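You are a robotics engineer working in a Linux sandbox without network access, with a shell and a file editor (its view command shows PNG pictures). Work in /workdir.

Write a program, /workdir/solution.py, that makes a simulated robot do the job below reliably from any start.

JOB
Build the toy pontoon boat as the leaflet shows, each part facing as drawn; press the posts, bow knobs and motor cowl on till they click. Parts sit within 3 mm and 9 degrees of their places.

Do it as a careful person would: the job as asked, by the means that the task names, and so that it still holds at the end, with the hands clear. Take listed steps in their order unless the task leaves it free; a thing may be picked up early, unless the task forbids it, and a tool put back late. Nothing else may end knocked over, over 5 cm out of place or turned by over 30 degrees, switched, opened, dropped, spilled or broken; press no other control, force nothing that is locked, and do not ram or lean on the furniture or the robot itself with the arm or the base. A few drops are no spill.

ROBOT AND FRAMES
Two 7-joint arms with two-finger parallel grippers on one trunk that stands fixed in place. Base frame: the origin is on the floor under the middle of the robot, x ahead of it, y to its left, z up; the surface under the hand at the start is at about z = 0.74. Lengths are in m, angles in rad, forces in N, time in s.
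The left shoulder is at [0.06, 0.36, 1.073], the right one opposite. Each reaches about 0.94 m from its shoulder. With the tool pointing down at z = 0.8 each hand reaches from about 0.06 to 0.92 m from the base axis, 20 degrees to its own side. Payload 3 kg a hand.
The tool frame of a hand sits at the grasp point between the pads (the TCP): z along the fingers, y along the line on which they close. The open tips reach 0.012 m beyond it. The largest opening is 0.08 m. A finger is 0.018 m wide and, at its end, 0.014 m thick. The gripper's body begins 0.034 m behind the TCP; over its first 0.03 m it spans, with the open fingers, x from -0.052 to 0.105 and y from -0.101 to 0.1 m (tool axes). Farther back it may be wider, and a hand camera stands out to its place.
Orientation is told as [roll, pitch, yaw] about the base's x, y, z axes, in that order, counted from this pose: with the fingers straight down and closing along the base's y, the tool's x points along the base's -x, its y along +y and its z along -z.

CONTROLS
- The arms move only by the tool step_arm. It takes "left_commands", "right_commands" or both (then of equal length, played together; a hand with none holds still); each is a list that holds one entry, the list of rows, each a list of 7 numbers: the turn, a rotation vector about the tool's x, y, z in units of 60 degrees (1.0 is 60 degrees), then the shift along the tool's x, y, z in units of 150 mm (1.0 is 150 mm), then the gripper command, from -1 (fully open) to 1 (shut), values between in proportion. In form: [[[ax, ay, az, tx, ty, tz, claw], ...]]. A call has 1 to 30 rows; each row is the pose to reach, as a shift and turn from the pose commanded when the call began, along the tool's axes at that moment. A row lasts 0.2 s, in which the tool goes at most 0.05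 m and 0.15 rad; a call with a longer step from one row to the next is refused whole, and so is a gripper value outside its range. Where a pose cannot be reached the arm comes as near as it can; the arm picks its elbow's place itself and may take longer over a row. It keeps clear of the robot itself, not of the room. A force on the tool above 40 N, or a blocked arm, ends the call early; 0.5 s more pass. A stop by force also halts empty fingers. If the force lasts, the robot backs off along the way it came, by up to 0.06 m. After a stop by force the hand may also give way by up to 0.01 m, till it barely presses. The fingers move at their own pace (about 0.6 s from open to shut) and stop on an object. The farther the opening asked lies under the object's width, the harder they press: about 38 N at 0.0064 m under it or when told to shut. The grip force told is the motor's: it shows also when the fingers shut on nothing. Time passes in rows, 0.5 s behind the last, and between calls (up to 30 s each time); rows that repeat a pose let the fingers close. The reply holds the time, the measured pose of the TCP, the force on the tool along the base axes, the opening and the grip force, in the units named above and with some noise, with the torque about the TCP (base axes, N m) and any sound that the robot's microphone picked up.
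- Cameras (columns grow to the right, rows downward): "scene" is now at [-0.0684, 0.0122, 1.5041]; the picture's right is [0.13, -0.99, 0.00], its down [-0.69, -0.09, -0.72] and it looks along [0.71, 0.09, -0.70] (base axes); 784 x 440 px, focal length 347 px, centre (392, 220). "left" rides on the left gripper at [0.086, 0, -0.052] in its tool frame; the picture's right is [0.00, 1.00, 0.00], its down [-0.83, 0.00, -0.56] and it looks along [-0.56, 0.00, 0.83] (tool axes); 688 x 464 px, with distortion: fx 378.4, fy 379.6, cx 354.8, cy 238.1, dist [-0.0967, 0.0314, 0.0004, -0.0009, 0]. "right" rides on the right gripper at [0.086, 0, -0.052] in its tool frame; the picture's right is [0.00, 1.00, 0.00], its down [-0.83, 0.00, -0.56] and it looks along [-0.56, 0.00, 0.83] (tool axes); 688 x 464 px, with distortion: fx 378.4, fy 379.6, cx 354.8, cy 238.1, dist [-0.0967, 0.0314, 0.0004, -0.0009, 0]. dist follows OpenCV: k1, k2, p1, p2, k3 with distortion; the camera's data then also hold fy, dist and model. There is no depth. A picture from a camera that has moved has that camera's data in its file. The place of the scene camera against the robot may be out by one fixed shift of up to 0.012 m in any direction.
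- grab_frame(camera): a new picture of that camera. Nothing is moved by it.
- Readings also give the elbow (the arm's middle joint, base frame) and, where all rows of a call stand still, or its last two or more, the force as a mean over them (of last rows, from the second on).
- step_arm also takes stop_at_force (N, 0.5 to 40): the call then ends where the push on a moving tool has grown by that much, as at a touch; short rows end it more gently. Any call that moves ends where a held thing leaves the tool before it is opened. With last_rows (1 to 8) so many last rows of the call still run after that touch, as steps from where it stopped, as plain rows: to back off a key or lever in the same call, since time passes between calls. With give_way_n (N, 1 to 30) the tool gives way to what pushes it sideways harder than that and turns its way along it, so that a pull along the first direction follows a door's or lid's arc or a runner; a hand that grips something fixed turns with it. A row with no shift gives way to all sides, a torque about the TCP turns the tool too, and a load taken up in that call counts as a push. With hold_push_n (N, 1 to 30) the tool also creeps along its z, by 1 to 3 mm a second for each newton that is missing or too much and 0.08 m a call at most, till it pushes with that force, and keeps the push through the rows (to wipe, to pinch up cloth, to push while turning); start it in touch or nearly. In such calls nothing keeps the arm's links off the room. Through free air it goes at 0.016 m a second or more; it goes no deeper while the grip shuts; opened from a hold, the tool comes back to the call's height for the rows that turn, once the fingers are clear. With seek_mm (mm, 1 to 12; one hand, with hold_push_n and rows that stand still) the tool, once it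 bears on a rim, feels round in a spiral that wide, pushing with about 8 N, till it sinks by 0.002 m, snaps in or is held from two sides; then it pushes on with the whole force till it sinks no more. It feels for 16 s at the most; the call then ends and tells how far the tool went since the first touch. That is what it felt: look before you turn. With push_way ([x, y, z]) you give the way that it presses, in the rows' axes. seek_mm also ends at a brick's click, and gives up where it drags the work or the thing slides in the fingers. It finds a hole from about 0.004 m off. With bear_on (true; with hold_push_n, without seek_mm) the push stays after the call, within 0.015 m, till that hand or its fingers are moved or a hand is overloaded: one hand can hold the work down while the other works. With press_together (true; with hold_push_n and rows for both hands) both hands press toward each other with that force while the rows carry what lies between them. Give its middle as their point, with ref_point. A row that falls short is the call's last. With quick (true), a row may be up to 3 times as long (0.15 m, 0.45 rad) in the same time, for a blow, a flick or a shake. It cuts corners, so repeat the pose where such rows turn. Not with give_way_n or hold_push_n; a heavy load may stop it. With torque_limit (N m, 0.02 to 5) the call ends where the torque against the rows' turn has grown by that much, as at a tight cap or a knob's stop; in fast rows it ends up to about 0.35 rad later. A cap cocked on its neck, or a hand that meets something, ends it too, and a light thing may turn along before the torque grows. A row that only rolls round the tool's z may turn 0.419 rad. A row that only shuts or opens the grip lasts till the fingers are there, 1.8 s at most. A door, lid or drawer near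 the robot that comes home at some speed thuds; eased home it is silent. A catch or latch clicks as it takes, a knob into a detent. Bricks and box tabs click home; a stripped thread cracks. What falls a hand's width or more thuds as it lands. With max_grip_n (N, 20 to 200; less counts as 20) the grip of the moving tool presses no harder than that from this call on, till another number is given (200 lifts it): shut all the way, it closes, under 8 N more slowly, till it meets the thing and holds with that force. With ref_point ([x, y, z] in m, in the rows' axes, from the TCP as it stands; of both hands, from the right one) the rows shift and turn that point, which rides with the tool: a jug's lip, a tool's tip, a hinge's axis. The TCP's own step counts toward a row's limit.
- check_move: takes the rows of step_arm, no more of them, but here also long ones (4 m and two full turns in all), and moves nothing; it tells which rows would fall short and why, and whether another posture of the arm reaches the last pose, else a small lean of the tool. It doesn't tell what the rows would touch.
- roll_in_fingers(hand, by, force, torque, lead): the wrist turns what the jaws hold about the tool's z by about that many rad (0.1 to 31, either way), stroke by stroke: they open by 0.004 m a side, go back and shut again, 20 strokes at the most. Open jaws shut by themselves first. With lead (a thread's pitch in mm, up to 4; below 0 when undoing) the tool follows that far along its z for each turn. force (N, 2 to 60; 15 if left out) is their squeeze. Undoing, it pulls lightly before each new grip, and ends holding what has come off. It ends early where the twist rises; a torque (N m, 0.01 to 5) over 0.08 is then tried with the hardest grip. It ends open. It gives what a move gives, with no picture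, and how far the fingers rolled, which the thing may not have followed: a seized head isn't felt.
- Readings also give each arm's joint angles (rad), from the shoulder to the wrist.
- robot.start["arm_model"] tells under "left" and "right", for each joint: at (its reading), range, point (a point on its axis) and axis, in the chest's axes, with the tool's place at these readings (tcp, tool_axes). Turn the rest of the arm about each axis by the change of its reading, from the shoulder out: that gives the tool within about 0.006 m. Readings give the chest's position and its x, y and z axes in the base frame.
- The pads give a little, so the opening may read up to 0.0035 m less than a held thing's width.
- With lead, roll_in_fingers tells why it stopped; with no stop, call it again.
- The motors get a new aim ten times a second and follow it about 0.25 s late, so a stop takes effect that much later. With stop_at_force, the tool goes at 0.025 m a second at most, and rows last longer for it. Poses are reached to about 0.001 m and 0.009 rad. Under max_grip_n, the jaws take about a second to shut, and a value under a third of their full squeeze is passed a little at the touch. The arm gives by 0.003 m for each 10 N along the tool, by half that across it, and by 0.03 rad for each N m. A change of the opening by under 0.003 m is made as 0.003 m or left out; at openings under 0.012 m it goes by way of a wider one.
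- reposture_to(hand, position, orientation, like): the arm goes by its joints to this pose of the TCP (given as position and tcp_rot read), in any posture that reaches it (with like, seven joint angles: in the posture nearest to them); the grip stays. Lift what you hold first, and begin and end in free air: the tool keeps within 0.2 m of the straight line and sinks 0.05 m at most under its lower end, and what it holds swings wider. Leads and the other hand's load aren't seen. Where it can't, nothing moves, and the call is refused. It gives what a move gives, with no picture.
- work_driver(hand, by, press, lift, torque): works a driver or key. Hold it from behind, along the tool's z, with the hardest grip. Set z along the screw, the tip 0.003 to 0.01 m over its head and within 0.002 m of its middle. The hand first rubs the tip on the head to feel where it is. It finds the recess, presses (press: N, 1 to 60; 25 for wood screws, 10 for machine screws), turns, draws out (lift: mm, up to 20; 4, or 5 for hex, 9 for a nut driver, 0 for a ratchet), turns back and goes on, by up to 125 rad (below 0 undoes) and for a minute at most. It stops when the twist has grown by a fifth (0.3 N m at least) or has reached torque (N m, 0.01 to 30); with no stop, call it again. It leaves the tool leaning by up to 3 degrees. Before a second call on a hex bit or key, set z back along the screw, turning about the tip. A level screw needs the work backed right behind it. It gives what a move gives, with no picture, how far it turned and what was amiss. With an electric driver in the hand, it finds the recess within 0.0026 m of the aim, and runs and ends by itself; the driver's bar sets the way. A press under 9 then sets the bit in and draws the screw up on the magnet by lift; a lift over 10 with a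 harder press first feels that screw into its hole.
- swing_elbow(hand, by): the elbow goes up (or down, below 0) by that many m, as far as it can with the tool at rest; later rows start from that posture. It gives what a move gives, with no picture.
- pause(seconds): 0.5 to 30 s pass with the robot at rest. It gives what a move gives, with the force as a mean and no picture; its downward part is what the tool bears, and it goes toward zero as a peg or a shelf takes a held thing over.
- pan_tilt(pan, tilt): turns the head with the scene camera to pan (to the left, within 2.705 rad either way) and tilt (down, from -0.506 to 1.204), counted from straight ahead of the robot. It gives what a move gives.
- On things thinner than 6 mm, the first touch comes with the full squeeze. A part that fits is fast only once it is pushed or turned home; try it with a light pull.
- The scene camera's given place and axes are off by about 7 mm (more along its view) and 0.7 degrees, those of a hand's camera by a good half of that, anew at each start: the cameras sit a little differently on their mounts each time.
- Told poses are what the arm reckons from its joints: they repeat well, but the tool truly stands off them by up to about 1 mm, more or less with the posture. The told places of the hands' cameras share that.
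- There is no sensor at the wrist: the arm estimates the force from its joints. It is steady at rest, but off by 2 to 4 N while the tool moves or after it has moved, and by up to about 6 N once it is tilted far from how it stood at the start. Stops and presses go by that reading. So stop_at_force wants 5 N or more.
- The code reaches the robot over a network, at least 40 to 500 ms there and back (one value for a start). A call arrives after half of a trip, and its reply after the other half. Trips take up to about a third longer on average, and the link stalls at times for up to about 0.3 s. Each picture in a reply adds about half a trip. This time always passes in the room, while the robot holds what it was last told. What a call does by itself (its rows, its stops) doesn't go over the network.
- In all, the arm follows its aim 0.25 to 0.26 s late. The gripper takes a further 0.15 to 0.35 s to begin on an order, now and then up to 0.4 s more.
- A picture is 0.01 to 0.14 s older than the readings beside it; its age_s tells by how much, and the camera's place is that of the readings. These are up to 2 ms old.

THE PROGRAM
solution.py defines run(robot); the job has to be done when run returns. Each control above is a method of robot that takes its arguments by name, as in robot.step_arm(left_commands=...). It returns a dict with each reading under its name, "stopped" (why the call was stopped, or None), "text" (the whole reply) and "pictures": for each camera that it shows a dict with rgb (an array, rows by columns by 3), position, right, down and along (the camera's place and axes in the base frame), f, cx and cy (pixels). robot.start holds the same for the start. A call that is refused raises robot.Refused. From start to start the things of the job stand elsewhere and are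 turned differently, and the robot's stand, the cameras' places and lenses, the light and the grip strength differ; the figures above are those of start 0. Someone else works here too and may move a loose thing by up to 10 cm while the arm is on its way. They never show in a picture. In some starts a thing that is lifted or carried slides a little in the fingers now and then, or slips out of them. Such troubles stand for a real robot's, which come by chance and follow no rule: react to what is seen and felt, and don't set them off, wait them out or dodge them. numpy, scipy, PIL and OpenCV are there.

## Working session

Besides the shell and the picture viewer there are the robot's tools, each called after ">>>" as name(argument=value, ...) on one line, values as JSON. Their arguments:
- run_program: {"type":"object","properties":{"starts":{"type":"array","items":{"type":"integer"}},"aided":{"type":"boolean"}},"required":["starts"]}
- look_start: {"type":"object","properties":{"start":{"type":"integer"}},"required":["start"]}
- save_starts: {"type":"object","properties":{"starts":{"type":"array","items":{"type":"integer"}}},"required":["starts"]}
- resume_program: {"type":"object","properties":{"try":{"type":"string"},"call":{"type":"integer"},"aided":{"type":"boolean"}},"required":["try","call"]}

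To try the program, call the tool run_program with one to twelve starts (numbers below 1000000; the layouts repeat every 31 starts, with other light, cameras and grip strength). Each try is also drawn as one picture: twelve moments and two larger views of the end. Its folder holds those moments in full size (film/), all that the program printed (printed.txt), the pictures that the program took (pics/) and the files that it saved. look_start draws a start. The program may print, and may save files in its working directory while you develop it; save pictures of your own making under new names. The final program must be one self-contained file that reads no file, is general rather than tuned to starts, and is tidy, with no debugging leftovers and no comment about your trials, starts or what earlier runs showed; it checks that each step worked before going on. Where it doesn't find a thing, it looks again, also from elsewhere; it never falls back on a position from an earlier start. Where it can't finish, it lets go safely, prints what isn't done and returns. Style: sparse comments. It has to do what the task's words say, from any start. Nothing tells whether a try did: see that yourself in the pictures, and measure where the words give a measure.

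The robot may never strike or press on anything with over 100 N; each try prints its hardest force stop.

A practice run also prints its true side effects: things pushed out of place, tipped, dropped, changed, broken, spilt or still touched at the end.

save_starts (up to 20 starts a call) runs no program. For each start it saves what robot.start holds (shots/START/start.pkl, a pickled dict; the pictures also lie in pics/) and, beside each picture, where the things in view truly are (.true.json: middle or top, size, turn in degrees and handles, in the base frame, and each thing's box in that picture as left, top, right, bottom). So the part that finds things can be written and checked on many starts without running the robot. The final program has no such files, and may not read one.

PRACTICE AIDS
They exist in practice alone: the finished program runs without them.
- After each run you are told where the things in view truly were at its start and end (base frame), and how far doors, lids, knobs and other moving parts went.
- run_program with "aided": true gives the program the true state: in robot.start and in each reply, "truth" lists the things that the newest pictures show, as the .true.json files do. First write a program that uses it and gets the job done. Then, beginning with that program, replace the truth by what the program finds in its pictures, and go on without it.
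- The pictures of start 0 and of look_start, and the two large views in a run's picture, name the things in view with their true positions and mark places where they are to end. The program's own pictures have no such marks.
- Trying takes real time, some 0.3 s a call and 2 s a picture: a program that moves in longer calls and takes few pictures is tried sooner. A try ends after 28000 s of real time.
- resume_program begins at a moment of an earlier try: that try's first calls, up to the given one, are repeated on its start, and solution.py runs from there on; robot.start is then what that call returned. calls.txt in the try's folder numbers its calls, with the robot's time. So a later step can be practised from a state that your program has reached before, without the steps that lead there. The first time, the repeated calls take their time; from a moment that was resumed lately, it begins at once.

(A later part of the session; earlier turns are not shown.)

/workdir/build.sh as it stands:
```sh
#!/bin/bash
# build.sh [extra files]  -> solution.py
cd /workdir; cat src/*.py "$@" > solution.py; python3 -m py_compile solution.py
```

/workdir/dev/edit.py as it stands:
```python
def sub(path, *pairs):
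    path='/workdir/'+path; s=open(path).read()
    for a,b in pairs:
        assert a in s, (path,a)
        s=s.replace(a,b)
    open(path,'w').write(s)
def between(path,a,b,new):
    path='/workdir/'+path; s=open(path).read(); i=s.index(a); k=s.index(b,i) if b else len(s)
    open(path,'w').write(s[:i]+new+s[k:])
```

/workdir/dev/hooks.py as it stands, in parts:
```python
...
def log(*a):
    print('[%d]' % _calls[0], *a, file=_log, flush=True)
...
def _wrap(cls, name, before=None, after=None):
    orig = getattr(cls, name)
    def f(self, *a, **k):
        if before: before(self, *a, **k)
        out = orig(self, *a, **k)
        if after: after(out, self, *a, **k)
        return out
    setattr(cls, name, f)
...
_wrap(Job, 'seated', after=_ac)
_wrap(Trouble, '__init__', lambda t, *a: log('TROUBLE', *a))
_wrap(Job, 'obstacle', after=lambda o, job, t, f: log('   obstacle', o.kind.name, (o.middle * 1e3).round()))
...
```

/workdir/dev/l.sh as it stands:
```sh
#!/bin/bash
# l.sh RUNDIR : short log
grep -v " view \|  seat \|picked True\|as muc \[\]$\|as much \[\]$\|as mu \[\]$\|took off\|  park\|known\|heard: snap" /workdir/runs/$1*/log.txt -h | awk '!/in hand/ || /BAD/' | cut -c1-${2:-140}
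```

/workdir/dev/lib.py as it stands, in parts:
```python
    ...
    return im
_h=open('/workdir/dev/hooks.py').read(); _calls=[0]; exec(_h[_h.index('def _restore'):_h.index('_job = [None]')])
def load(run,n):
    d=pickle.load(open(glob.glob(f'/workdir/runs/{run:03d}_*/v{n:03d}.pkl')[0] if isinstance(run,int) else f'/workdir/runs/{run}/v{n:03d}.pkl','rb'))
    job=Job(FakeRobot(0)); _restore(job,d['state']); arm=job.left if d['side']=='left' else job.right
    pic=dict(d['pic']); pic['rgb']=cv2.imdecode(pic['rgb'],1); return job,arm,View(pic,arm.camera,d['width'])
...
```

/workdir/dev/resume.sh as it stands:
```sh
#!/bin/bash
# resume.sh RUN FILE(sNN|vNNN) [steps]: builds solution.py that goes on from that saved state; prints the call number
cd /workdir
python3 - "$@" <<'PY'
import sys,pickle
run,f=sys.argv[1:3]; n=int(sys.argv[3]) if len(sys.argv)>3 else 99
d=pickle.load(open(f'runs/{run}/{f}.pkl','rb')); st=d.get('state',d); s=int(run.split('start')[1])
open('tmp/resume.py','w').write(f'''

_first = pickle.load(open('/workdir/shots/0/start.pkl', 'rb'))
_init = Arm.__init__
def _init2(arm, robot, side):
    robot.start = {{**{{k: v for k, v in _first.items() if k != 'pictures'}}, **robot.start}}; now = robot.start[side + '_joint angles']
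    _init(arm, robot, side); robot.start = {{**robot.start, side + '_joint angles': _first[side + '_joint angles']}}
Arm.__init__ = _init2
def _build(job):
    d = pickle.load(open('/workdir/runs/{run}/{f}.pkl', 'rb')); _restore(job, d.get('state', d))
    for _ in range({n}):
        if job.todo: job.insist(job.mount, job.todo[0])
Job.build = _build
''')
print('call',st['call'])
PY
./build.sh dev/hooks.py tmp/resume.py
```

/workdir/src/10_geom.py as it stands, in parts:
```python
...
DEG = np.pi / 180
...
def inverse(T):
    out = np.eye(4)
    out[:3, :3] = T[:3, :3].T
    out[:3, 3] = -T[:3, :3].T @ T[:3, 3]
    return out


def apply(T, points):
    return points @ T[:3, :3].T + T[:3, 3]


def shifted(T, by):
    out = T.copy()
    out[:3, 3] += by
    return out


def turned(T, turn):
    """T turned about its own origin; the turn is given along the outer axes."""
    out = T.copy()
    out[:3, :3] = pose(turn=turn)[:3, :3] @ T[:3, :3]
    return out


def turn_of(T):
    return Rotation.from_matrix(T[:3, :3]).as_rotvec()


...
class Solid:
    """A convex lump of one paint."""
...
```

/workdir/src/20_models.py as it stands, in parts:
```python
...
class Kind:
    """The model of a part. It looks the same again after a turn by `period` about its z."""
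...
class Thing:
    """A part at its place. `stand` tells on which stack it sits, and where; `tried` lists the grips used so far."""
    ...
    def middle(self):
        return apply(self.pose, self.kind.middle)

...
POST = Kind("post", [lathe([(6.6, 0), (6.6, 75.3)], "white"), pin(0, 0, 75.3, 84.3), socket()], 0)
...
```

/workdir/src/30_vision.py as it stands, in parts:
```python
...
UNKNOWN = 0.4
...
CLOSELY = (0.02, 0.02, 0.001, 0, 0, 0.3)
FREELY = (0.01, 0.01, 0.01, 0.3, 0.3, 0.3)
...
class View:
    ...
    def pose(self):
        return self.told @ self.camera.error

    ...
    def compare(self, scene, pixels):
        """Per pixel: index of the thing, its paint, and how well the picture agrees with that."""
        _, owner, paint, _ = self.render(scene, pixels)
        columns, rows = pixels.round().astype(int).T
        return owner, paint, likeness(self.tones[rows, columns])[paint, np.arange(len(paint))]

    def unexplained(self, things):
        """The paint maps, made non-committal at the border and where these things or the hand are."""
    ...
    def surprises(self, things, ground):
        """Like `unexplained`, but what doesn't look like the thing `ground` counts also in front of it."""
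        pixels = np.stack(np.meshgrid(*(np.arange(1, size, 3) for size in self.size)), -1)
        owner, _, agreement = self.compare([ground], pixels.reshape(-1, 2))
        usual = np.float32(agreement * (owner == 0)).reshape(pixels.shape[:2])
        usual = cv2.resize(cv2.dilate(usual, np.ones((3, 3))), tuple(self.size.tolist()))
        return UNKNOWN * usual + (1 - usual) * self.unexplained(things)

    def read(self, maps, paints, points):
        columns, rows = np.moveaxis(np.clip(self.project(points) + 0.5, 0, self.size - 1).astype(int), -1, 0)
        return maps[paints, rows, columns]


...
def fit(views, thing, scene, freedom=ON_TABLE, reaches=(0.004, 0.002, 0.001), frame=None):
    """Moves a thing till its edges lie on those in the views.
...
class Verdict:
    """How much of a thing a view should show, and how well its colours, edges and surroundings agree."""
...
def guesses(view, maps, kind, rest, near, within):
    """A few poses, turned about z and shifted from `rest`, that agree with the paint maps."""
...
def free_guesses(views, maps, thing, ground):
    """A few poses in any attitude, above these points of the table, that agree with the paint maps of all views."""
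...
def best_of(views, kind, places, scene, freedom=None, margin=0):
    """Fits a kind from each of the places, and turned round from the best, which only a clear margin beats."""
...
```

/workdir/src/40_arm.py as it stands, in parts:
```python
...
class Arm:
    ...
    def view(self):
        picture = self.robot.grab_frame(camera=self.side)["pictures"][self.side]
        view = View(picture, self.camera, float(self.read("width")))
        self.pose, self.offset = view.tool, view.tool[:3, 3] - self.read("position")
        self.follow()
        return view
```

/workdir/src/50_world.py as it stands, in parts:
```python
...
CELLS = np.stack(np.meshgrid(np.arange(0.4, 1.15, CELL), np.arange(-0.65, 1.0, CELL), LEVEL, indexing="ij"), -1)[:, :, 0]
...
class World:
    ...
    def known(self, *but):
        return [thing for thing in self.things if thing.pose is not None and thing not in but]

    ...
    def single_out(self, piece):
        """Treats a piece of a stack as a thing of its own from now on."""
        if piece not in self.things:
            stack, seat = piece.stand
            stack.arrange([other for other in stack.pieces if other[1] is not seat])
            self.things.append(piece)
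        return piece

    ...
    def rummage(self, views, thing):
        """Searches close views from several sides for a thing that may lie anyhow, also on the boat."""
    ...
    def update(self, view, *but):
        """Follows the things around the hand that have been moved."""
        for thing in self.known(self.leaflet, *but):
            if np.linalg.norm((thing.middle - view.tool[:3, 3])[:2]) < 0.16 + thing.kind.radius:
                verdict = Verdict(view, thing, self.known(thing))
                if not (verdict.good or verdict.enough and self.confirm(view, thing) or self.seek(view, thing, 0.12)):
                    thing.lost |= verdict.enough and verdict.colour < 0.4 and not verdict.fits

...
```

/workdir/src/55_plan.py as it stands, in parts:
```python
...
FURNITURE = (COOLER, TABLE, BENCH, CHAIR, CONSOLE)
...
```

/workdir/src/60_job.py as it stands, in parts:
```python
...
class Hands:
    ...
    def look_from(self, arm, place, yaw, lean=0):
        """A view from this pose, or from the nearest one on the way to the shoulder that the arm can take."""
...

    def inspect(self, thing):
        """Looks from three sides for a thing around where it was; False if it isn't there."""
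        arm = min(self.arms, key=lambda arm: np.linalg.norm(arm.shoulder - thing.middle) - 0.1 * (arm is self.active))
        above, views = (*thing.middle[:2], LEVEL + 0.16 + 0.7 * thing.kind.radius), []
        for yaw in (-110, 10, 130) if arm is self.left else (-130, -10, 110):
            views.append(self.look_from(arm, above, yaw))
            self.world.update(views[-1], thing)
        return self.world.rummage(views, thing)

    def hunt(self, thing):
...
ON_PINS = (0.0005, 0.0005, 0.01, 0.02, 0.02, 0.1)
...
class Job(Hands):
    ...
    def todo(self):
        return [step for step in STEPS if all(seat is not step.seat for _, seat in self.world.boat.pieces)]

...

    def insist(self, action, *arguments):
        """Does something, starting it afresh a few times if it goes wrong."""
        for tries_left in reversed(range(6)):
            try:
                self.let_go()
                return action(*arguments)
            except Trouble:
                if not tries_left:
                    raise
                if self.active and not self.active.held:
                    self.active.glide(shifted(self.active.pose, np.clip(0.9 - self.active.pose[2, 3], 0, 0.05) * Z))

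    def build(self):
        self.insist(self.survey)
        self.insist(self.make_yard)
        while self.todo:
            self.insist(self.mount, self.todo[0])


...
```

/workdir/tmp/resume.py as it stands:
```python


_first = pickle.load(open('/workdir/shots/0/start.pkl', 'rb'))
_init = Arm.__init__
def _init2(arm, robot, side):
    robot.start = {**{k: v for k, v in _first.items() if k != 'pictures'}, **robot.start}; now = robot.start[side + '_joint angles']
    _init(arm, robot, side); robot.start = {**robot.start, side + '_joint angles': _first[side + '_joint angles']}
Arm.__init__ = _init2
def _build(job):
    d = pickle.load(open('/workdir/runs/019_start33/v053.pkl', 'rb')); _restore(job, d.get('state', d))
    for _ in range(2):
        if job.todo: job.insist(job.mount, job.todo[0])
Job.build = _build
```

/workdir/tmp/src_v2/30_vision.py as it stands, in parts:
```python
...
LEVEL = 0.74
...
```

View /workdir/tmp/m.png

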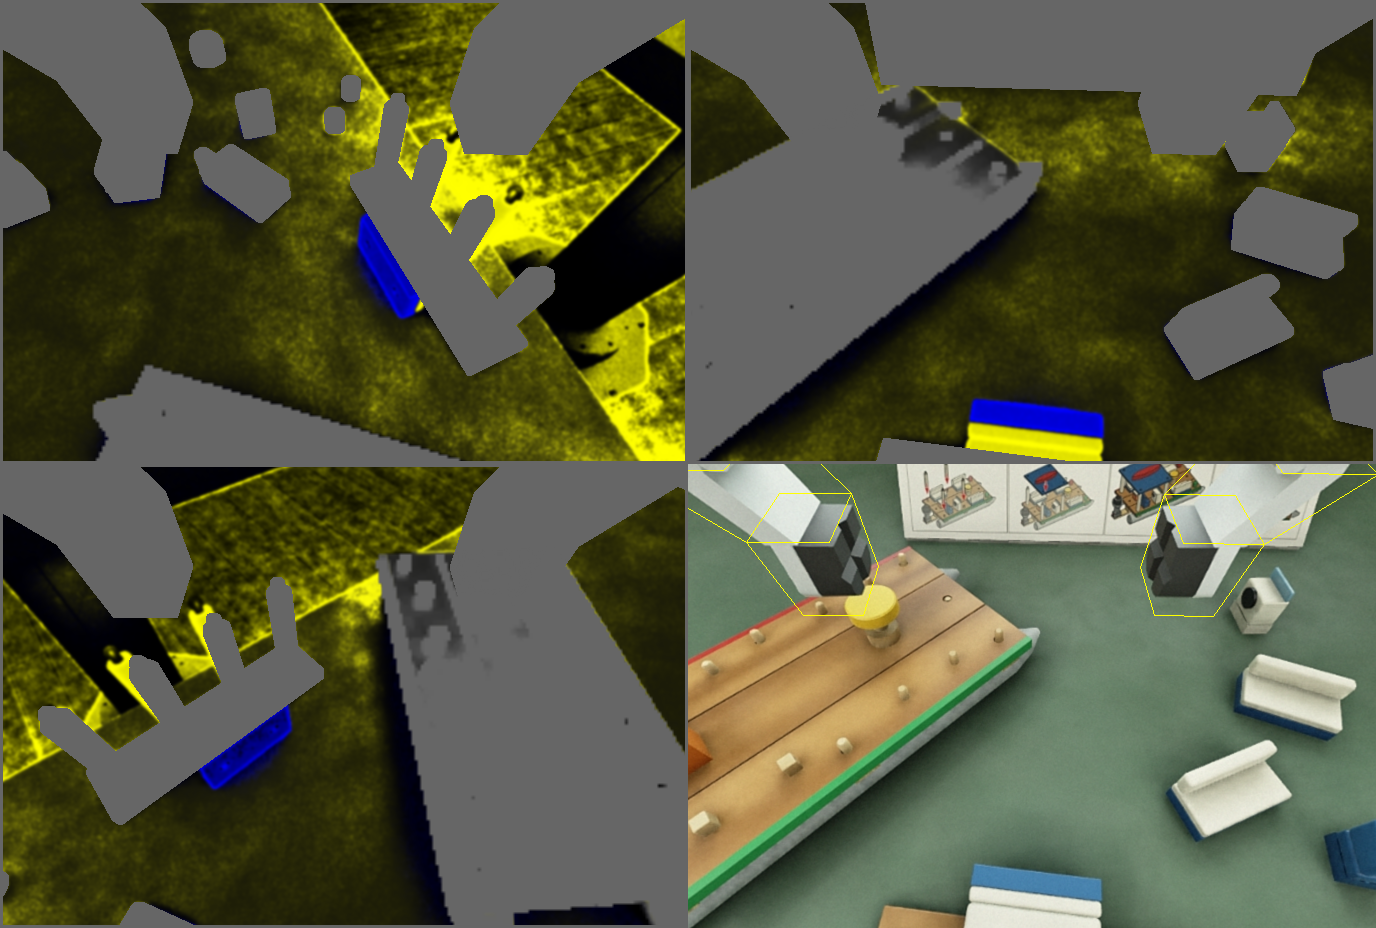

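```bash
cd /workdir && cat > tmp/e1.py <<'EOF'
exec(open('/workdir/dev/edit.py').read())
between('src/30_vision.py','    def surprises(','    def read(self, maps','''    def surprises(self, top, parts, things):
        """Like `unexplained`, also beyond the table's top; what doesn't look like the parts counts even in front of them."""
        pixels = np.stack(np.meshgrid(*(np.arange(1, size, 3) for size in self.size)), -1)
        owner, _, agreement = self.compare([top, *parts], pixels.reshape(-1, 2))
        usual = np.float32(np.where(owner < 0, 1, agreement * (owner > 0))).reshape(pixels.shape[:2])
        usual = cv2.resize(cv2.dilate(usual, np.ones((3, 3))), tuple(self.size.tolist()))
        return UNKNOWN * usual + (1 - usual) * self.unexplained(things)

''')
between('src/50_world.py','        scene, others = self.known(thing), self.known(thing, self.boat)','        best = best_of(views, thing.kind, places, scene, FREELY)','''        scene, cells, parts = self.known(thing), CELLS[self.table], self.known(thing, self.leaflet)
        top = Thing(Kind("top", [Solid(1000 * np.vstack([cells, cells[:1] - 0.01 * Z]), "table")]), np.eye(4))
        maps = [view.surprises(top, parts, set(scene) - set(parts)) for view in views]
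        distances = np.linalg.norm(cells - thing.middle, axis=1)
        places = free_guesses(views, maps, thing, cells[distances < distances.min() + 0.16])
        places += [place for view, layers in zip(views, maps) for rest, _ in thing.kind.rests
                   for place in guesses(view, layers, thing.kind, shifted(rest, LEVEL * Z), thing.middle, 0.16)[:1]]
        places += [turned(thing.pose, apply(pose(turn=yaw * DEG * Z), 0.22 * X)) for yaw in range(0, 360, 45) if thing.stand]
''')
EOF
python3 tmp/e1.py; grep -h "rummaged" runs/01[4-9]*/log.txt runs/021*/log.txt -H | grep -v "019_start37" | cut -c1-150
```

```text
runs/016_start2/log.txt:[42]    rummaged 18 2 post rack True [564.  44. 786.] [0. 0. 1.] 0.94/0.81 0.83/0.76 0.90/0.92
runs/016_start2/log.txt:[73]    rummaged 25 11 helm chair False [673. 189. 761.] [0. 0. 1.] 0.03/0.01 0.03/0.00 0.03/0.00
runs/016_start2/log.txt:[101]    rummaged 37 11 helm chair True [ 649. -137.  761.] [0. 0. 1.] 0.88/0.89 0.96/0.89 0.83/0.90
runs/016_start2/log.txt:[204]    rummaged 58 1 hull True [685. 221. 768.] [0. 0. 1.] 0.95/0.81 0.85/0.85 0.92/0.85
runs/016_start2/log.txt:[211]    rummaged 61 4 green edged plank True [771. 410. 749.] [0. 0. 1.] 0.96/0.80 0.92/0.88 0.90/0.96
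runs/016_start2/log.txt:[242]    rummaged 68 1 hull True [685. 221. 768.] [0. 0. 1.] 0.94/0.75 0.86/0.87 0.92/0.84
runs/016_start2/log.txt:[249]    rummaged 71 4 green edged plank True [770. 409. 749.] [0. 0. 1.] 0.96/0.80 0.92/0.89 0.90/0.97
runs/016_start2/log.txt:[276]    rummaged 77 1 hull True [685. 221. 768.] [0. 0. 1.] 0.94/0.81 0.86/0.87 0.91/0.83
runs/016_start2/log.txt:[283]    rummaged 80 4 green edged plank True [770. 410. 749.] [0. 0. 1.] 0.95/0.80 0.92/0.88 0.89/0.96
runs/016_start2/log.txt:[311]    rummaged 86 1 hull True [685. 221. 768.] [0. 0. 1.] 0.95/0.82 0.86/0.86 0.91/0.83
runs/016_start2/log.txt:[318]    rummaged 89 4 green edged plank True [770. 410. 749.] [0. 0. 1.] 0.95/0.80 0.91/0.88 0.90/0.96
runs/016_start2/log.txt:[348]    rummaged 95 1 hull True [685. 221. 768.] [0. 0. 1.] 0.95/0.82 0.86/0.87 0.92/0.82
runs/016_start2/log.txt:[355]    rummaged 98 4 green edged plank True [770. 410. 749.] [0. 0. 1.] 0.95/0.84 0.92/0.85 0.89/0.96
runs/016_start4/log.txt:[508]    rummaged 103 1 hull True [687. 208. 786.] [0. 0. 1.] 0.90/0.84 0.91/0.85 0.88/0.87
runs/016_start4/log.txt:[515]    rummaged 106 4 outboard True [565. 410. 768.] [0. 0. 1.] 0.96/0.87 0.98/0.90 0.92/0.85
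runs/016_start4/log.txt:[547]    rummaged 113 1 hull True [687. 207. 786.] [0. 0. 1.] 0.89/0.84 0.91/0.85 0.88/0.88
runs/016_start4/log.txt:[554]    rummaged 116 4 outboard True [565. 409. 768.] [0. 0. 1.] 0.96/0.90 0.96/0.83 0.89/0.88
runs/016_start4/log.txt:[583]    rummaged 123 1 hull True [687. 208. 786.] [0. 0. 1.] 0.89/0.83 0.92/0.83 0.88/0.88
runs/016_start4/log.txt:[590]    rummaged 126 4 outboard True [564. 410. 768.] [0. 0. 1.] 0.96/0.90 0.97/0.91 0.90/0.86
runs/016_start5/log.txt:[717]    rummaged 142 1 hull True [692. 269. 806.] [0. 0. 1.] 0.87/0.83 0.89/0.87 0.85/0.83
runs/016_start5/log.txt:[724]    rummaged 145 3 canopy True [642. 506. 750.] [0. 0. 1.] 0.94/0.90 0.97/0.95 0.89/0.94
runs/016_start5/log.txt:[754]    rummaged 152 1 hull True [692. 269. 806.] [0. 0. 1.] 0.86/0.82 0.89/0.86 0.84/0.83
runs/016_start5/log.txt:[761]    rummaged 155 3 canopy True [641. 504. 750.] [0. 0. 1.] 0.94/0.91 0.97/0.95 0.89/0.94
runs/016_start5/log.txt:[791]    rummaged 162 1 hull True [692. 269. 806.] [0. 0. 1.] 0.86/0.82 0.90/0.87 0.84/0.82
runs/016_start5/log.txt:[798]    rummaged 165 3 canopy True [639. 505. 750.] [0. 0. 1.] 0.93/0.90 0.97/0.94 0.89/0.94
runs/016_start5/log.txt:[825]    rummaged 172 1 hull True [692. 269. 806.] [0. 0. 1.] 0.87/0.82 0.89/0.86 0.84/0.81
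runs/016_start5/log.txt:[832]    rummaged 175 3 canopy True [641. 506. 750.] [0. 0. 1.] 0.94/0.92 0.97/0.94 0.89/0.89
runs/016_start5/log.txt:[864]    rummaged 182 1 hull True [692. 269. 806.] [0. 0. 1.] 0.87/0.81 0.89/0.85 0.84/0.83
runs/016_start5/log.txt:[871]    rummaged 185 3 canopy True [640. 505. 750.] [0. 0. 1.] 0.93/0.90 0.97/0.95 0.89/0.94
runs/016_start7/log.txt:[42]    rummaged 18 2 post rack True [563.  44. 786.] [0. 0. 1.] 0.92/0.78 0.94/0.72 0.94/0.92
runs/016_start7/log.txt:[305]    rummaged 70 5 bench True [771. -95. 757.] [0. 0. 1.] 0.89/0.95 0.87/0.92 0.94/0.97
runs/016_start7/log.txt:[345]    rummaged 78 5 bench True [646. -97. 757.] [0. 0. 1.] 0.76/0.96 0.87/0.94 0.87/0.90
runs/018_start7/log.txt:[496]    rummaged 5 4 helm console True [ 664. -128.  763.] [0. 0. 1.] 0.81/0.86 0.84/0.93 0.85/0.77
runs/019_start11/log.txt:[42]    rummaged 18 2 post rack True [591.  24. 786.] [0. 0. 1.] 0.88/0.87 0.75/0.78 0.89/0.84
runs/019_start33/log.txt:[258]    rummaged 55 5 bench True [586.  47. 757.] [0.   1.   0.05] 0.79/0.77 0.87/0.87 0.79/0.79
runs/019_start36/log.txt:[36]    rummaged 16 9 bench False [ 495. -283.  757.] [0. 0. 1.] 0.88/0.06 0.11/0.05 0.83/0.21
runs/019_start36/log.txt:[46]    rummaged 21 9 bench False [ 495. -204.  757.] [0. 0. 1.] 0.72/0.29 0.12/0.06 0.90/0.44
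runs/019_start36/log.txt:[53]    rummaged 24 9 bench False [ 495. -204.  757.] [0. 0. 1.] 0.71/0.28 0.12/0.07 0.90/0.39
runs/019_start36/log.txt:[62]    rummaged 28 9 bench True [ 812. -102.  757.] [0. 0. 1.] 0.89/0.89 0.88/0.75 0.86/0.95
runs/019_start36/log.txt:[227]    rummaged 60 9 cooler True [631. 389. 753.] [0. 0. 1.] 0.74/0.94 0.74/0.92 0.70/0.93
runs/021_start37/log.txt:[115]    rummaged 3 4 red edged plank True [730. 377. 750.] [ 0.   -0.41 -0.91] 0.91/0.97 0.98/0.98 0.97/0.98
runs/021_start37/log.txt:[134]    rummaged 8 4 red edged plank True [728. 369. 748.] [ 0.    0.35 -0.94] 0.89/0.99 0.98/0.99 0.89/0.95
runs/021_start37/log.txt:[161]    rummaged 14 4 red edged plank True [670. 769. 748.] [ 0.    0.35 -0.94] 0.86/0.98 0.98/0.98 0.99/0.99
runs/021_start37/log.txt:[180]    rummaged 19 4 red edged plank True [689. 784. 749.] [0. 0. 1.] 0.96/0.92 0.97/0.96 0.85/0.80
```

```bash
cd /workdir && cat > dev/t_rum.py <<'EOF'
# regression of rummage on recorded close views: t_rum.py half
exec(open('/workdir/dev/lib.py').read())
def rum(run,n,key,at=None):
    L=[load(run,k) for k in (n-2,n-1,n)]; job=L[-1][0]; w=job.world; views=[l[2] for l in L]
    t=w.things[key] if isinstance(key,int) else [t for t in w.things if t.kind.name==key][0]
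    if at is not None: t.pose=shifted(t.pose,np.array(at)-t.middle)
    t0=time.time(); ok=w.rummage(views,t)
    print(run,n,t.kind.name,ok,(t.middle*1e3).round(),t.pose[2,:3].round(2),' '.join('%.2f/%.2f'%(v.colour,v.edges) for v in (Verdict(v,t,w.known(t)) for v in views)),'%.0fs'%(time.time()-t0),flush=True)
C=[('022_start33',3,5),('022_start33',10,14),('019_start33',55,5),('020_start37',3,4),('021_start37',8,4),('021_start37',19,4),('019_start36',60,9),('019_start36',28,9),('019_start36',21,9),('016_start7',70,5),('016_start7',78,5),('016_start7',18,2),('016_start2',25,11),('016_start2',37,11),('016_start5',142,1),('016_start5',145,3),('016_start4',106,4),('015_start9',36,'red edged plank',(.705,.319,.81))]
for c in C[int(sys.argv[1])::2]: rum(*c)
EOF
(timeout 500 python3 dev/t_rum.py 0 > tmp/a.txt 2>&1 & timeout 500 python3 dev/t_rum.py 1 > tmp/b.txt 2>&1; wait); cat tmp/a.txt tmp/b.txt
```

```text
022_start33 3 bench True [586.  48. 757.] [0.   1.   0.05] 0.78/0.79 0.87/0.86 0.78/0.80 15s
019_start33 55 bench True [586.  47. 757.] [0.   1.   0.05] 0.79/0.77 0.87/0.87 0.79/0.79 15s
021_start37 8 red edged plank True [728. 369. 748.] [ 0.    0.35 -0.94] 0.89/0.99 0.98/0.99 0.89/0.95 21s
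019_start36 60 cooler True [631. 389. 753.] [0. 0. 1.] 0.72/0.95 0.73/0.92 0.72/0.93 14s
019_start36 21 bench False [ 495. -204.  757.] [0. 0. 1.] 0.72/0.29 0.12/0.06 0.90/0.44 5s
016_start7 78 bench True [646. -97. 757.] [0. 0. 1.] 0.76/0.96 0.87/0.94 0.87/0.90 7s
016_start2 25 helm chair False [673. 189. 761.] [0. 0. 1.] 0.03/0.01 0.03/0.00 0.03/0.00 7s
016_start5 142 hull True [692. 269. 806.] [0. 0. 1.] 0.88/0.83 0.90/0.87 0.87/0.84 23s
016_start4 106 outboard True [565. 410. 768.] [0. 0. 1.] 0.96/0.87 0.98/0.90 0.92/0.85 9s
022_start33 10 post True [550.  65. 791.] [-0.26  0.    0.97] 0.88/0.93 0.89/0.91 0.83/0.92 7s
020_start37 3 red edged plank True [730. 377. 750.] [ 0.   -0.41 -0.91] 0.91/0.97 0.97/0.97 0.97/0.98 19s
021_start37 19 red edged plank True [689. 784. 749.] [0. 0. 1.] 0.96/0.92 0.97/0.96 0.85/0.80 16s
019_start36 28 bench True [ 812. -102.  757.] [0. 0. 1.] 0.89/0.89 0.88/0.75 0.86/0.95 11s
016_start7 70 bench True [771. -95. 757.] [0. 0. 1.] 0.89/0.95 0.87/0.92 0.94/0.97 9s
016_start7 18 post rack True [563.  44. 786.] [0. 0. 1.] 0.92/0.78 0.94/0.72 0.94/0.92 13s
016_start2 37 helm chair True [ 649. -137.  761.] [0. 0. 1.] 0.88/0.89 0.96/0.89 0.83/0.90 7s
016_start5 145 canopy True [642. 506. 750.] [0. 0. 1.] 0.94/0.90 0.96/0.95 0.88/0.93 7s
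015_start9 36 red edged plank True [705. 313. 787.] [ 0.   -0.01  1.  ] 0.92/0.93 0.93/0.95 0.00/0.00 11s
```

```bash
cd /workdir && dev/resume.sh 019_start33 v053 1
```

```text
call 253
```

>>> resume_program(try="019_start33", call=253)

```text
start 33: the program ran to its end; ended at 926 s after 177 calls; force stops 0; side effects: none; picture: runs/023_start33/film.png
truly, at the start (base frame, m): boat hull middle [0.803, 0.179, 0.768], turned -86.0 degrees; middle plank middle [0.746, 0.408, 0.749], turned -5.0 degrees; red edged plank middle [0.757, 0.625, 0.749], turned 16.0 degrees; green edged plank middle [0.658, 0.496, 0.749], turned -3.0 degrees; toy bench middle [0.675, -0.064, 0.757], turned -58.0 degrees; toy bench middle [0.638, 0.024, 0.757], turned -100.0 degrees; toy bench middle [0.756, -0.117, 0.757], turned -102.0 degrees; helm console middle [0.849, -0.106, 0.763], turned -78.0 degrees; helm chair middle [0.648, -0.137, 0.761], turned -92.0 degrees; toy table middle [0.746, -0.233, 0.756], turned -67.0 degrees; toy cooler middle [0.867, -0.285, 0.752], turned -93.0 degrees; toy outboard middle [0.765, -0.298, 0.768], turned -69.0 degrees; boat canopy middle [0.626, 0.238, 0.75], turned 2.0 degrees; motor cowl middle [0.671, -0.269, 0.752], turned -117.0 degrees; red bow knob middle [0.579, -0.111, 0.748], turned -62.0 degrees; green bow knob middle [0.547, -0.151, 0.748], turned -114.0 degrees
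truly, at the end (base frame, m): boat hull middle [0.679, 0.217, 0.768], turned -35.0 degrees; middle plank middle [0.686, 0.212, 0.787], turned -35.0 degrees; red edged plank middle [0.715, 0.252, 0.787], turned -35.0 degrees; green edged plank middle [0.657, 0.171, 0.787], turned -35.0 degrees; toy bench middle [0.675, -0.064, 0.757], turned -58.0 degrees; toy bench middle [0.668, 0.289, 0.804], turned -35.0 degrees; toy bench middle [0.756, -0.117, 0.757], turned -102.0 degrees; helm console middle [0.849, -0.106, 0.763], turned -78.0 degrees; helm chair middle [0.648, -0.137, 0.761], turned -92.0 degrees; toy table middle [0.733, 0.179, 0.803], turned 73.0 degrees; toy cooler middle [0.62, 0.258, 0.799], turned 145.0 degrees; toy outboard middle [0.765, -0.298, 0.768], turned -69.0 degrees; boat canopy middle [0.605, 0.742, 0.75], turned -90.0 degrees; motor cowl middle [0.671, -0.269, 0.752], turned -117.0 degrees; red bow knob middle [0.579, -0.111, 0.748], turned -62.0 degrees; green bow knob middle [0.547, -0.151, 0.748], turned -114.0 degrees
```

```bash
cd /workdir && dev/l.sh 023_start33 180 | head -50; grep "in hand" runs/023_start33/log.txt | cut -c1-130
```

```text
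[253] STEP 5 bench
[253] HUNT bench
[260]    rummaged 3 5 bench True [586.  48. 757.] [0.   1.   0.05] 0.78/0.79 0.87/0.84 0.78/0.81
[260]    obstacle post [558. 111. 790.]
[260] pick post left at [558. 111. 748.] yaw 94 cost 1.65 lean 0 open 29 grip [ 0.  0. 65.] to [745. 390. 740.] -60  
[280]    obstacle post [561.  65. 790.]
[280] pick post left at [561.  65. 748.] yaw 94 cost 1.80 lean 0 open 29 grip [ 0.  0. 65.] to [600. 450. 740.] -150  
[300]    obstacle post [564.  19. 790.]
[300] pick post left at [564.  19. 748.] yaw 94 cost 2.11 lean 0 open 29 grip [ 0.  0. 65.] to [705. 490. 740.] -150  
[303]    picked False w 28.6 [1.1 1.2 1.1]
[303] HUNT post
[310]    rummaged 13 15 post True [557.  13. 790.] [-0.23  0.    0.97] 0.87/0.95 0.88/0.95 0.93/0.94
[310] pick post left at [564.  19. 749.] yaw -136 cost 2.60 lean 7 open 27 grip [ 0.  0. 65.] to [705. 490. 740.] -60  
[329] pick bench right at [604.  48. 756.] yaw -86 cost 15.49 lean 10 open 70 grip [0.   1.87 6.09] to [ 635. -390.  764.] 0 [0.   0.71 0.71] 
[333]    picked False w 70.3 [0.8 0.6 0.5]
[333] pick bench left at [603.  51. 756.] yaw -86 cost 10.04 lean 30 open 70 grip [ 0.    5.88 17.46] to [755. 598. 756.] 64 [0.   1.   0.05] rough
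[343]    picked False w 70.3 [2.6 1.3 1.1]
[343] HUNT bench
[350]    rummaged 22 5 bench True [586.  48. 757.] [0.   1.   0.05] 0.86/0.70 0.89/0.84 0.89/0.75
[350] pick bench left at [603.  49. 756.] yaw -86 cost 10.21 lean 30 open 70 grip [ 0.    5.88 17.46] to [756. 596. 756.] 124 [0.   1.   0.05] rough
[368] HUNT bench
[375]    rummaged 28 5 bench True [769. 605. 757.] [0.   1.   0.05] 0.89/0.88 0.87/0.76 0.91/0.89
[375] pick bench left at [755. 596. 756.] yaw 124 cost 7.06 lean 10 open 80 grip [ 0.    1.38 15.07] to [770. 605. 749.] 30 [0.   0.57 0.82] 
[395] HUNT bench
[403]    rummaged 34 5 bench True [770. 606. 757.] [0. 0. 1.] 0.91/0.79 0.91/0.93 0.93/0.87
[403] pick bench left at [770. 606. 740.] yaw 30 cost 0.00 lean 0 open 25 grip [ 0.  12.5 31. ] to [666. 288. 787.] -35  
[425]    push 10 N to 0.2 False
[429]    check True [-0.17 -0.03  0.72] [ 0.32  0.32 -0.04] sh1.00 c0.90 p0.44 e0.98 f0.98
[275]    in hand moved [-0.09  0.32 -0.16] [ 0.1  -0.08  0.  ] sh0.95 c0.90 p0.76 e0.95 f0.97
[295]    in hand moved [-0.31  0.31 -1.02] [ 0.11 -0.43 -0.  ] sh0.94 c0.97 p0.95 e0.97 f0.99
[324]    in hand moved [-0.17  0.27 -0.06] [ 0.31 -0.2  -0.06] sh0.96 c0.92 p0.71 e0.97 f0.90
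[363]    in hand moved [ 1.72  0.39 -1.21] [-0.07 -0.27  0.04] sh0.93 c0.92 p0.81 e0.95 f1.00
[390]    in hand moved [-0.73  0.11  0.22] [ 0.04 -0.08 -0.07] sh0.99 c0.94 p0.88 e0.89 f0.80
[419]    in hand moved [-0.24  0.31 -0.12] [-0.04 -0.17  0.05] sh0.74 c0.96 p0.84 e0.97 f0.89
[421]    in hand moved [-0.02  0.01  0.05] [ 0.01 -0.05 -0.05] sh0.74 c0.97 p0.85 e0.98 f0.88
```

```bash
cd /workdir; cat > tmp/e1.py <<'EOF'
exec(open('/workdir/dev/edit.py').read())
sub('src/60_job.py',
('''    def inspect(self, thing):
        """Looks from three sides for a thing around where it was; False if it isn't there."""
        arm = min(self.arms, key=lambda arm: np.linalg.norm(arm.shoulder - thing.middle) - 0.1 * (arm is self.active))
        above, views = (*thing.middle[:2], LEVEL + 0.16 + 0.7 * thing.kind.radius), []
        for yaw in (-110, 10, 130) if arm is self.left else (-130, -10, 110):
            views.append(self.look_from(arm, above, yaw))
            self.world.update(views[-1], thing)
        return self.world.rummage(views, thing)
''','''    def look_round(self, thing):
        """Views from three sides of the place where a thing was."""
        arm = min(self.arms, key=lambda arm: np.linalg.norm(arm.shoulder - thing.middle) - 0.1 * (arm is self.active))
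        above, views = (*thing.middle[:2], LEVEL + 0.16 + 0.7 * thing.kind.radius), []
        for yaw in (-110, 10, 130) if arm is self.left else (-130, -10, 110):
            views.append(self.look_from(arm, above, yaw))
            self.world.update(views[-1], thing)
        return views

    def inspect(self, thing):
        return self.world.rummage(self.look_round(thing), thing)
'''),
('''    def insist(self, action''','''    def review(self):
        """Looks the deck over; what has been knocked out of its seat is to be mounted anew."""
        world, boat = self.world, self.world.boat
        views = self.look_round(boat)
        fit(views, boat, world.known(boat), CLOSELY)
        pieces = world.pieces()
        for piece in pieces:
            if piece.kind in FURNITURE and piece.stand:
                scene = [other for other in pieces if other is not piece]
                fit(views, piece, scene, ON_PINS, (0.0015, 0.001))
                verdicts = [Verdict(view, piece, scene) for view in views]
                if sum(verdict.enough for verdict in verdicts) > 1 and not any(verdict.fits for verdict in verdicts):
                    world.single_out(piece).lost = True

    def insist(self, action'''),
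('''        while self.todo:
            self.insist(self.mount, self.todo[0])
''','''        while self.todo[0].kind is not POST:
            self.insist(self.mount, self.todo[0])
        self.insist(self.review)
        while self.todo:
            self.insist(self.mount, self.todo[0])
'''))
sub('dev/hooks.py',("_wrap(Trouble,","_wrap(Job, 'review', after=lambda o, job: log('REVIEW', [s.kind.name for s in job.todo if s.kind in FURNITURE]))\n_wrap(Trouble,"))
EOF
python3 tmp/e1.py; cat > tmp/t.py <<'EOF'
exec(open('/workdir/dev/lib.py').read())
for run,n in (('016_start5',142),('016_start4',103)):
    L=[load(run,k) for k in (n-2,n-1,n)]; job=L[-1][0]; world=job.world; views=[l[2] for l in L]; boat=world.boat
    fit(views, boat, world.known(boat), CLOSELY); pieces=world.pieces()
    for piece in pieces:
        if piece.kind in FURNITURE and piece.stand:
            scene = [other for other in pieces if other is not piece]; p0=piece.pose
            fit(views, piece, scene, ON_PINS, (0.0015, 0.001)); d=inverse(p0)@piece.pose
            print(run,piece.kind.name,(d[:3,3]*1e3).round(1),(turn_of(d)/DEG).round(1),' '.join('%.2f:%.2f/%.2f/%d'%(v.shown,v.colour,v.edges,v.fits) for v in (Verdict(view,piece,scene) for view in views)))
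EOF
timeout 200 python3 tmp/t.py
```

```text
016_start5 cooler [0.1 0.  1.2] [ 0.8 -1.  -0.7] 1.00:0.81/0.93/1 0.40:0.87/0.91/1 1.00:0.88/0.84/1
016_start5 toy table [-0.3  0.2  0.2] [ 0.  -0.5  0. ] 1.00:1.00/0.87/1 1.00:0.99/0.90/1 0.80:1.00/0.94/1
016_start5 bench [ 0.6 -0.1  0. ] [-0.7 -0.1  0.1] 1.00:0.89/0.87/1 0.91:0.91/0.85/1 1.00:0.87/0.84/1
016_start5 bench [ 0.4 -0.6  0. ] [-1.  -0.6 -0. ] 0.32:0.93/0.95/0 1.00:0.86/0.88/1 0.97:0.93/0.94/1
016_start5 bench [ 0.1 -0.6 -0.7] [-0.4  0.5  0.2] 1.00:0.86/0.92/1 0.99:0.90/0.96/1 0.24:0.97/0.93/0
016_start5 helm chair [ 0.3  0.1 -0.5] [ 0.2 -0.3 -0.6] 1.00:0.77/0.78/1 0.03:0.00/0.00/0 1.00:0.74/0.78/1
016_start5 helm console [-0.1 -0.   0.2] [ 0.2 -0.1  0.1] 1.00:0.79/0.93/1 1.00:0.71/0.86/1 0.86:0.73/0.80/1
016_start4 cooler [ 0.3 -0.5  0.7] [0.7 0.  0.3] 1.00:0.84/0.96/1 0.60:0.86/0.95/1 1.00:0.92/0.90/1
016_start4 toy table [-0.3 -0.3 -0. ] [ 0.5 -0.6  0. ] 1.00:1.00/0.89/1 1.00:0.99/0.92/1 0.90:1.00/0.94/1
016_start4 bench [ 0.1 -0.  -0.2] [-1.1  0.5 -0.1] 1.00:0.91/0.90/1 1.00:0.87/0.96/1 1.00:0.89/0.93/1
016_start4 bench [-0.7 -0.2 -0.3] [-1.  -0.3 -0.1] 0.78:0.95/0.93/1 1.00:0.86/0.94/1 0.92:0.95/0.94/1
016_start4 bench [ 0.1  0.  -0.5] [-0.5  0.5  0.1] 1.00:0.89/0.94/1 0.99:0.91/0.98/1 0.41:0.99/0.94/1
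016_start4 helm chair [ 0.4 -0.  -0.4] [ 0.  -0.3  0.1] 1.00:0.77/0.92/1 0.04:0.75/0.79/0 1.00:0.70/0.86/1
016_start4 helm console [0.3 0.3 0.3] [-0.1 -0.   0.2] 1.00:0.79/0.90/1 1.00:0.70/0.90/1 1.00:0.78/0.84/1
```

```bash
cd /workdir && ./build.sh dev/hooks.py && rm -rf tmp/src_v5 && cp -r src tmp/src_v5 && df -h . | tail -1
```

```text
/dev/vda        252G  3.8G   78G   5% /
```

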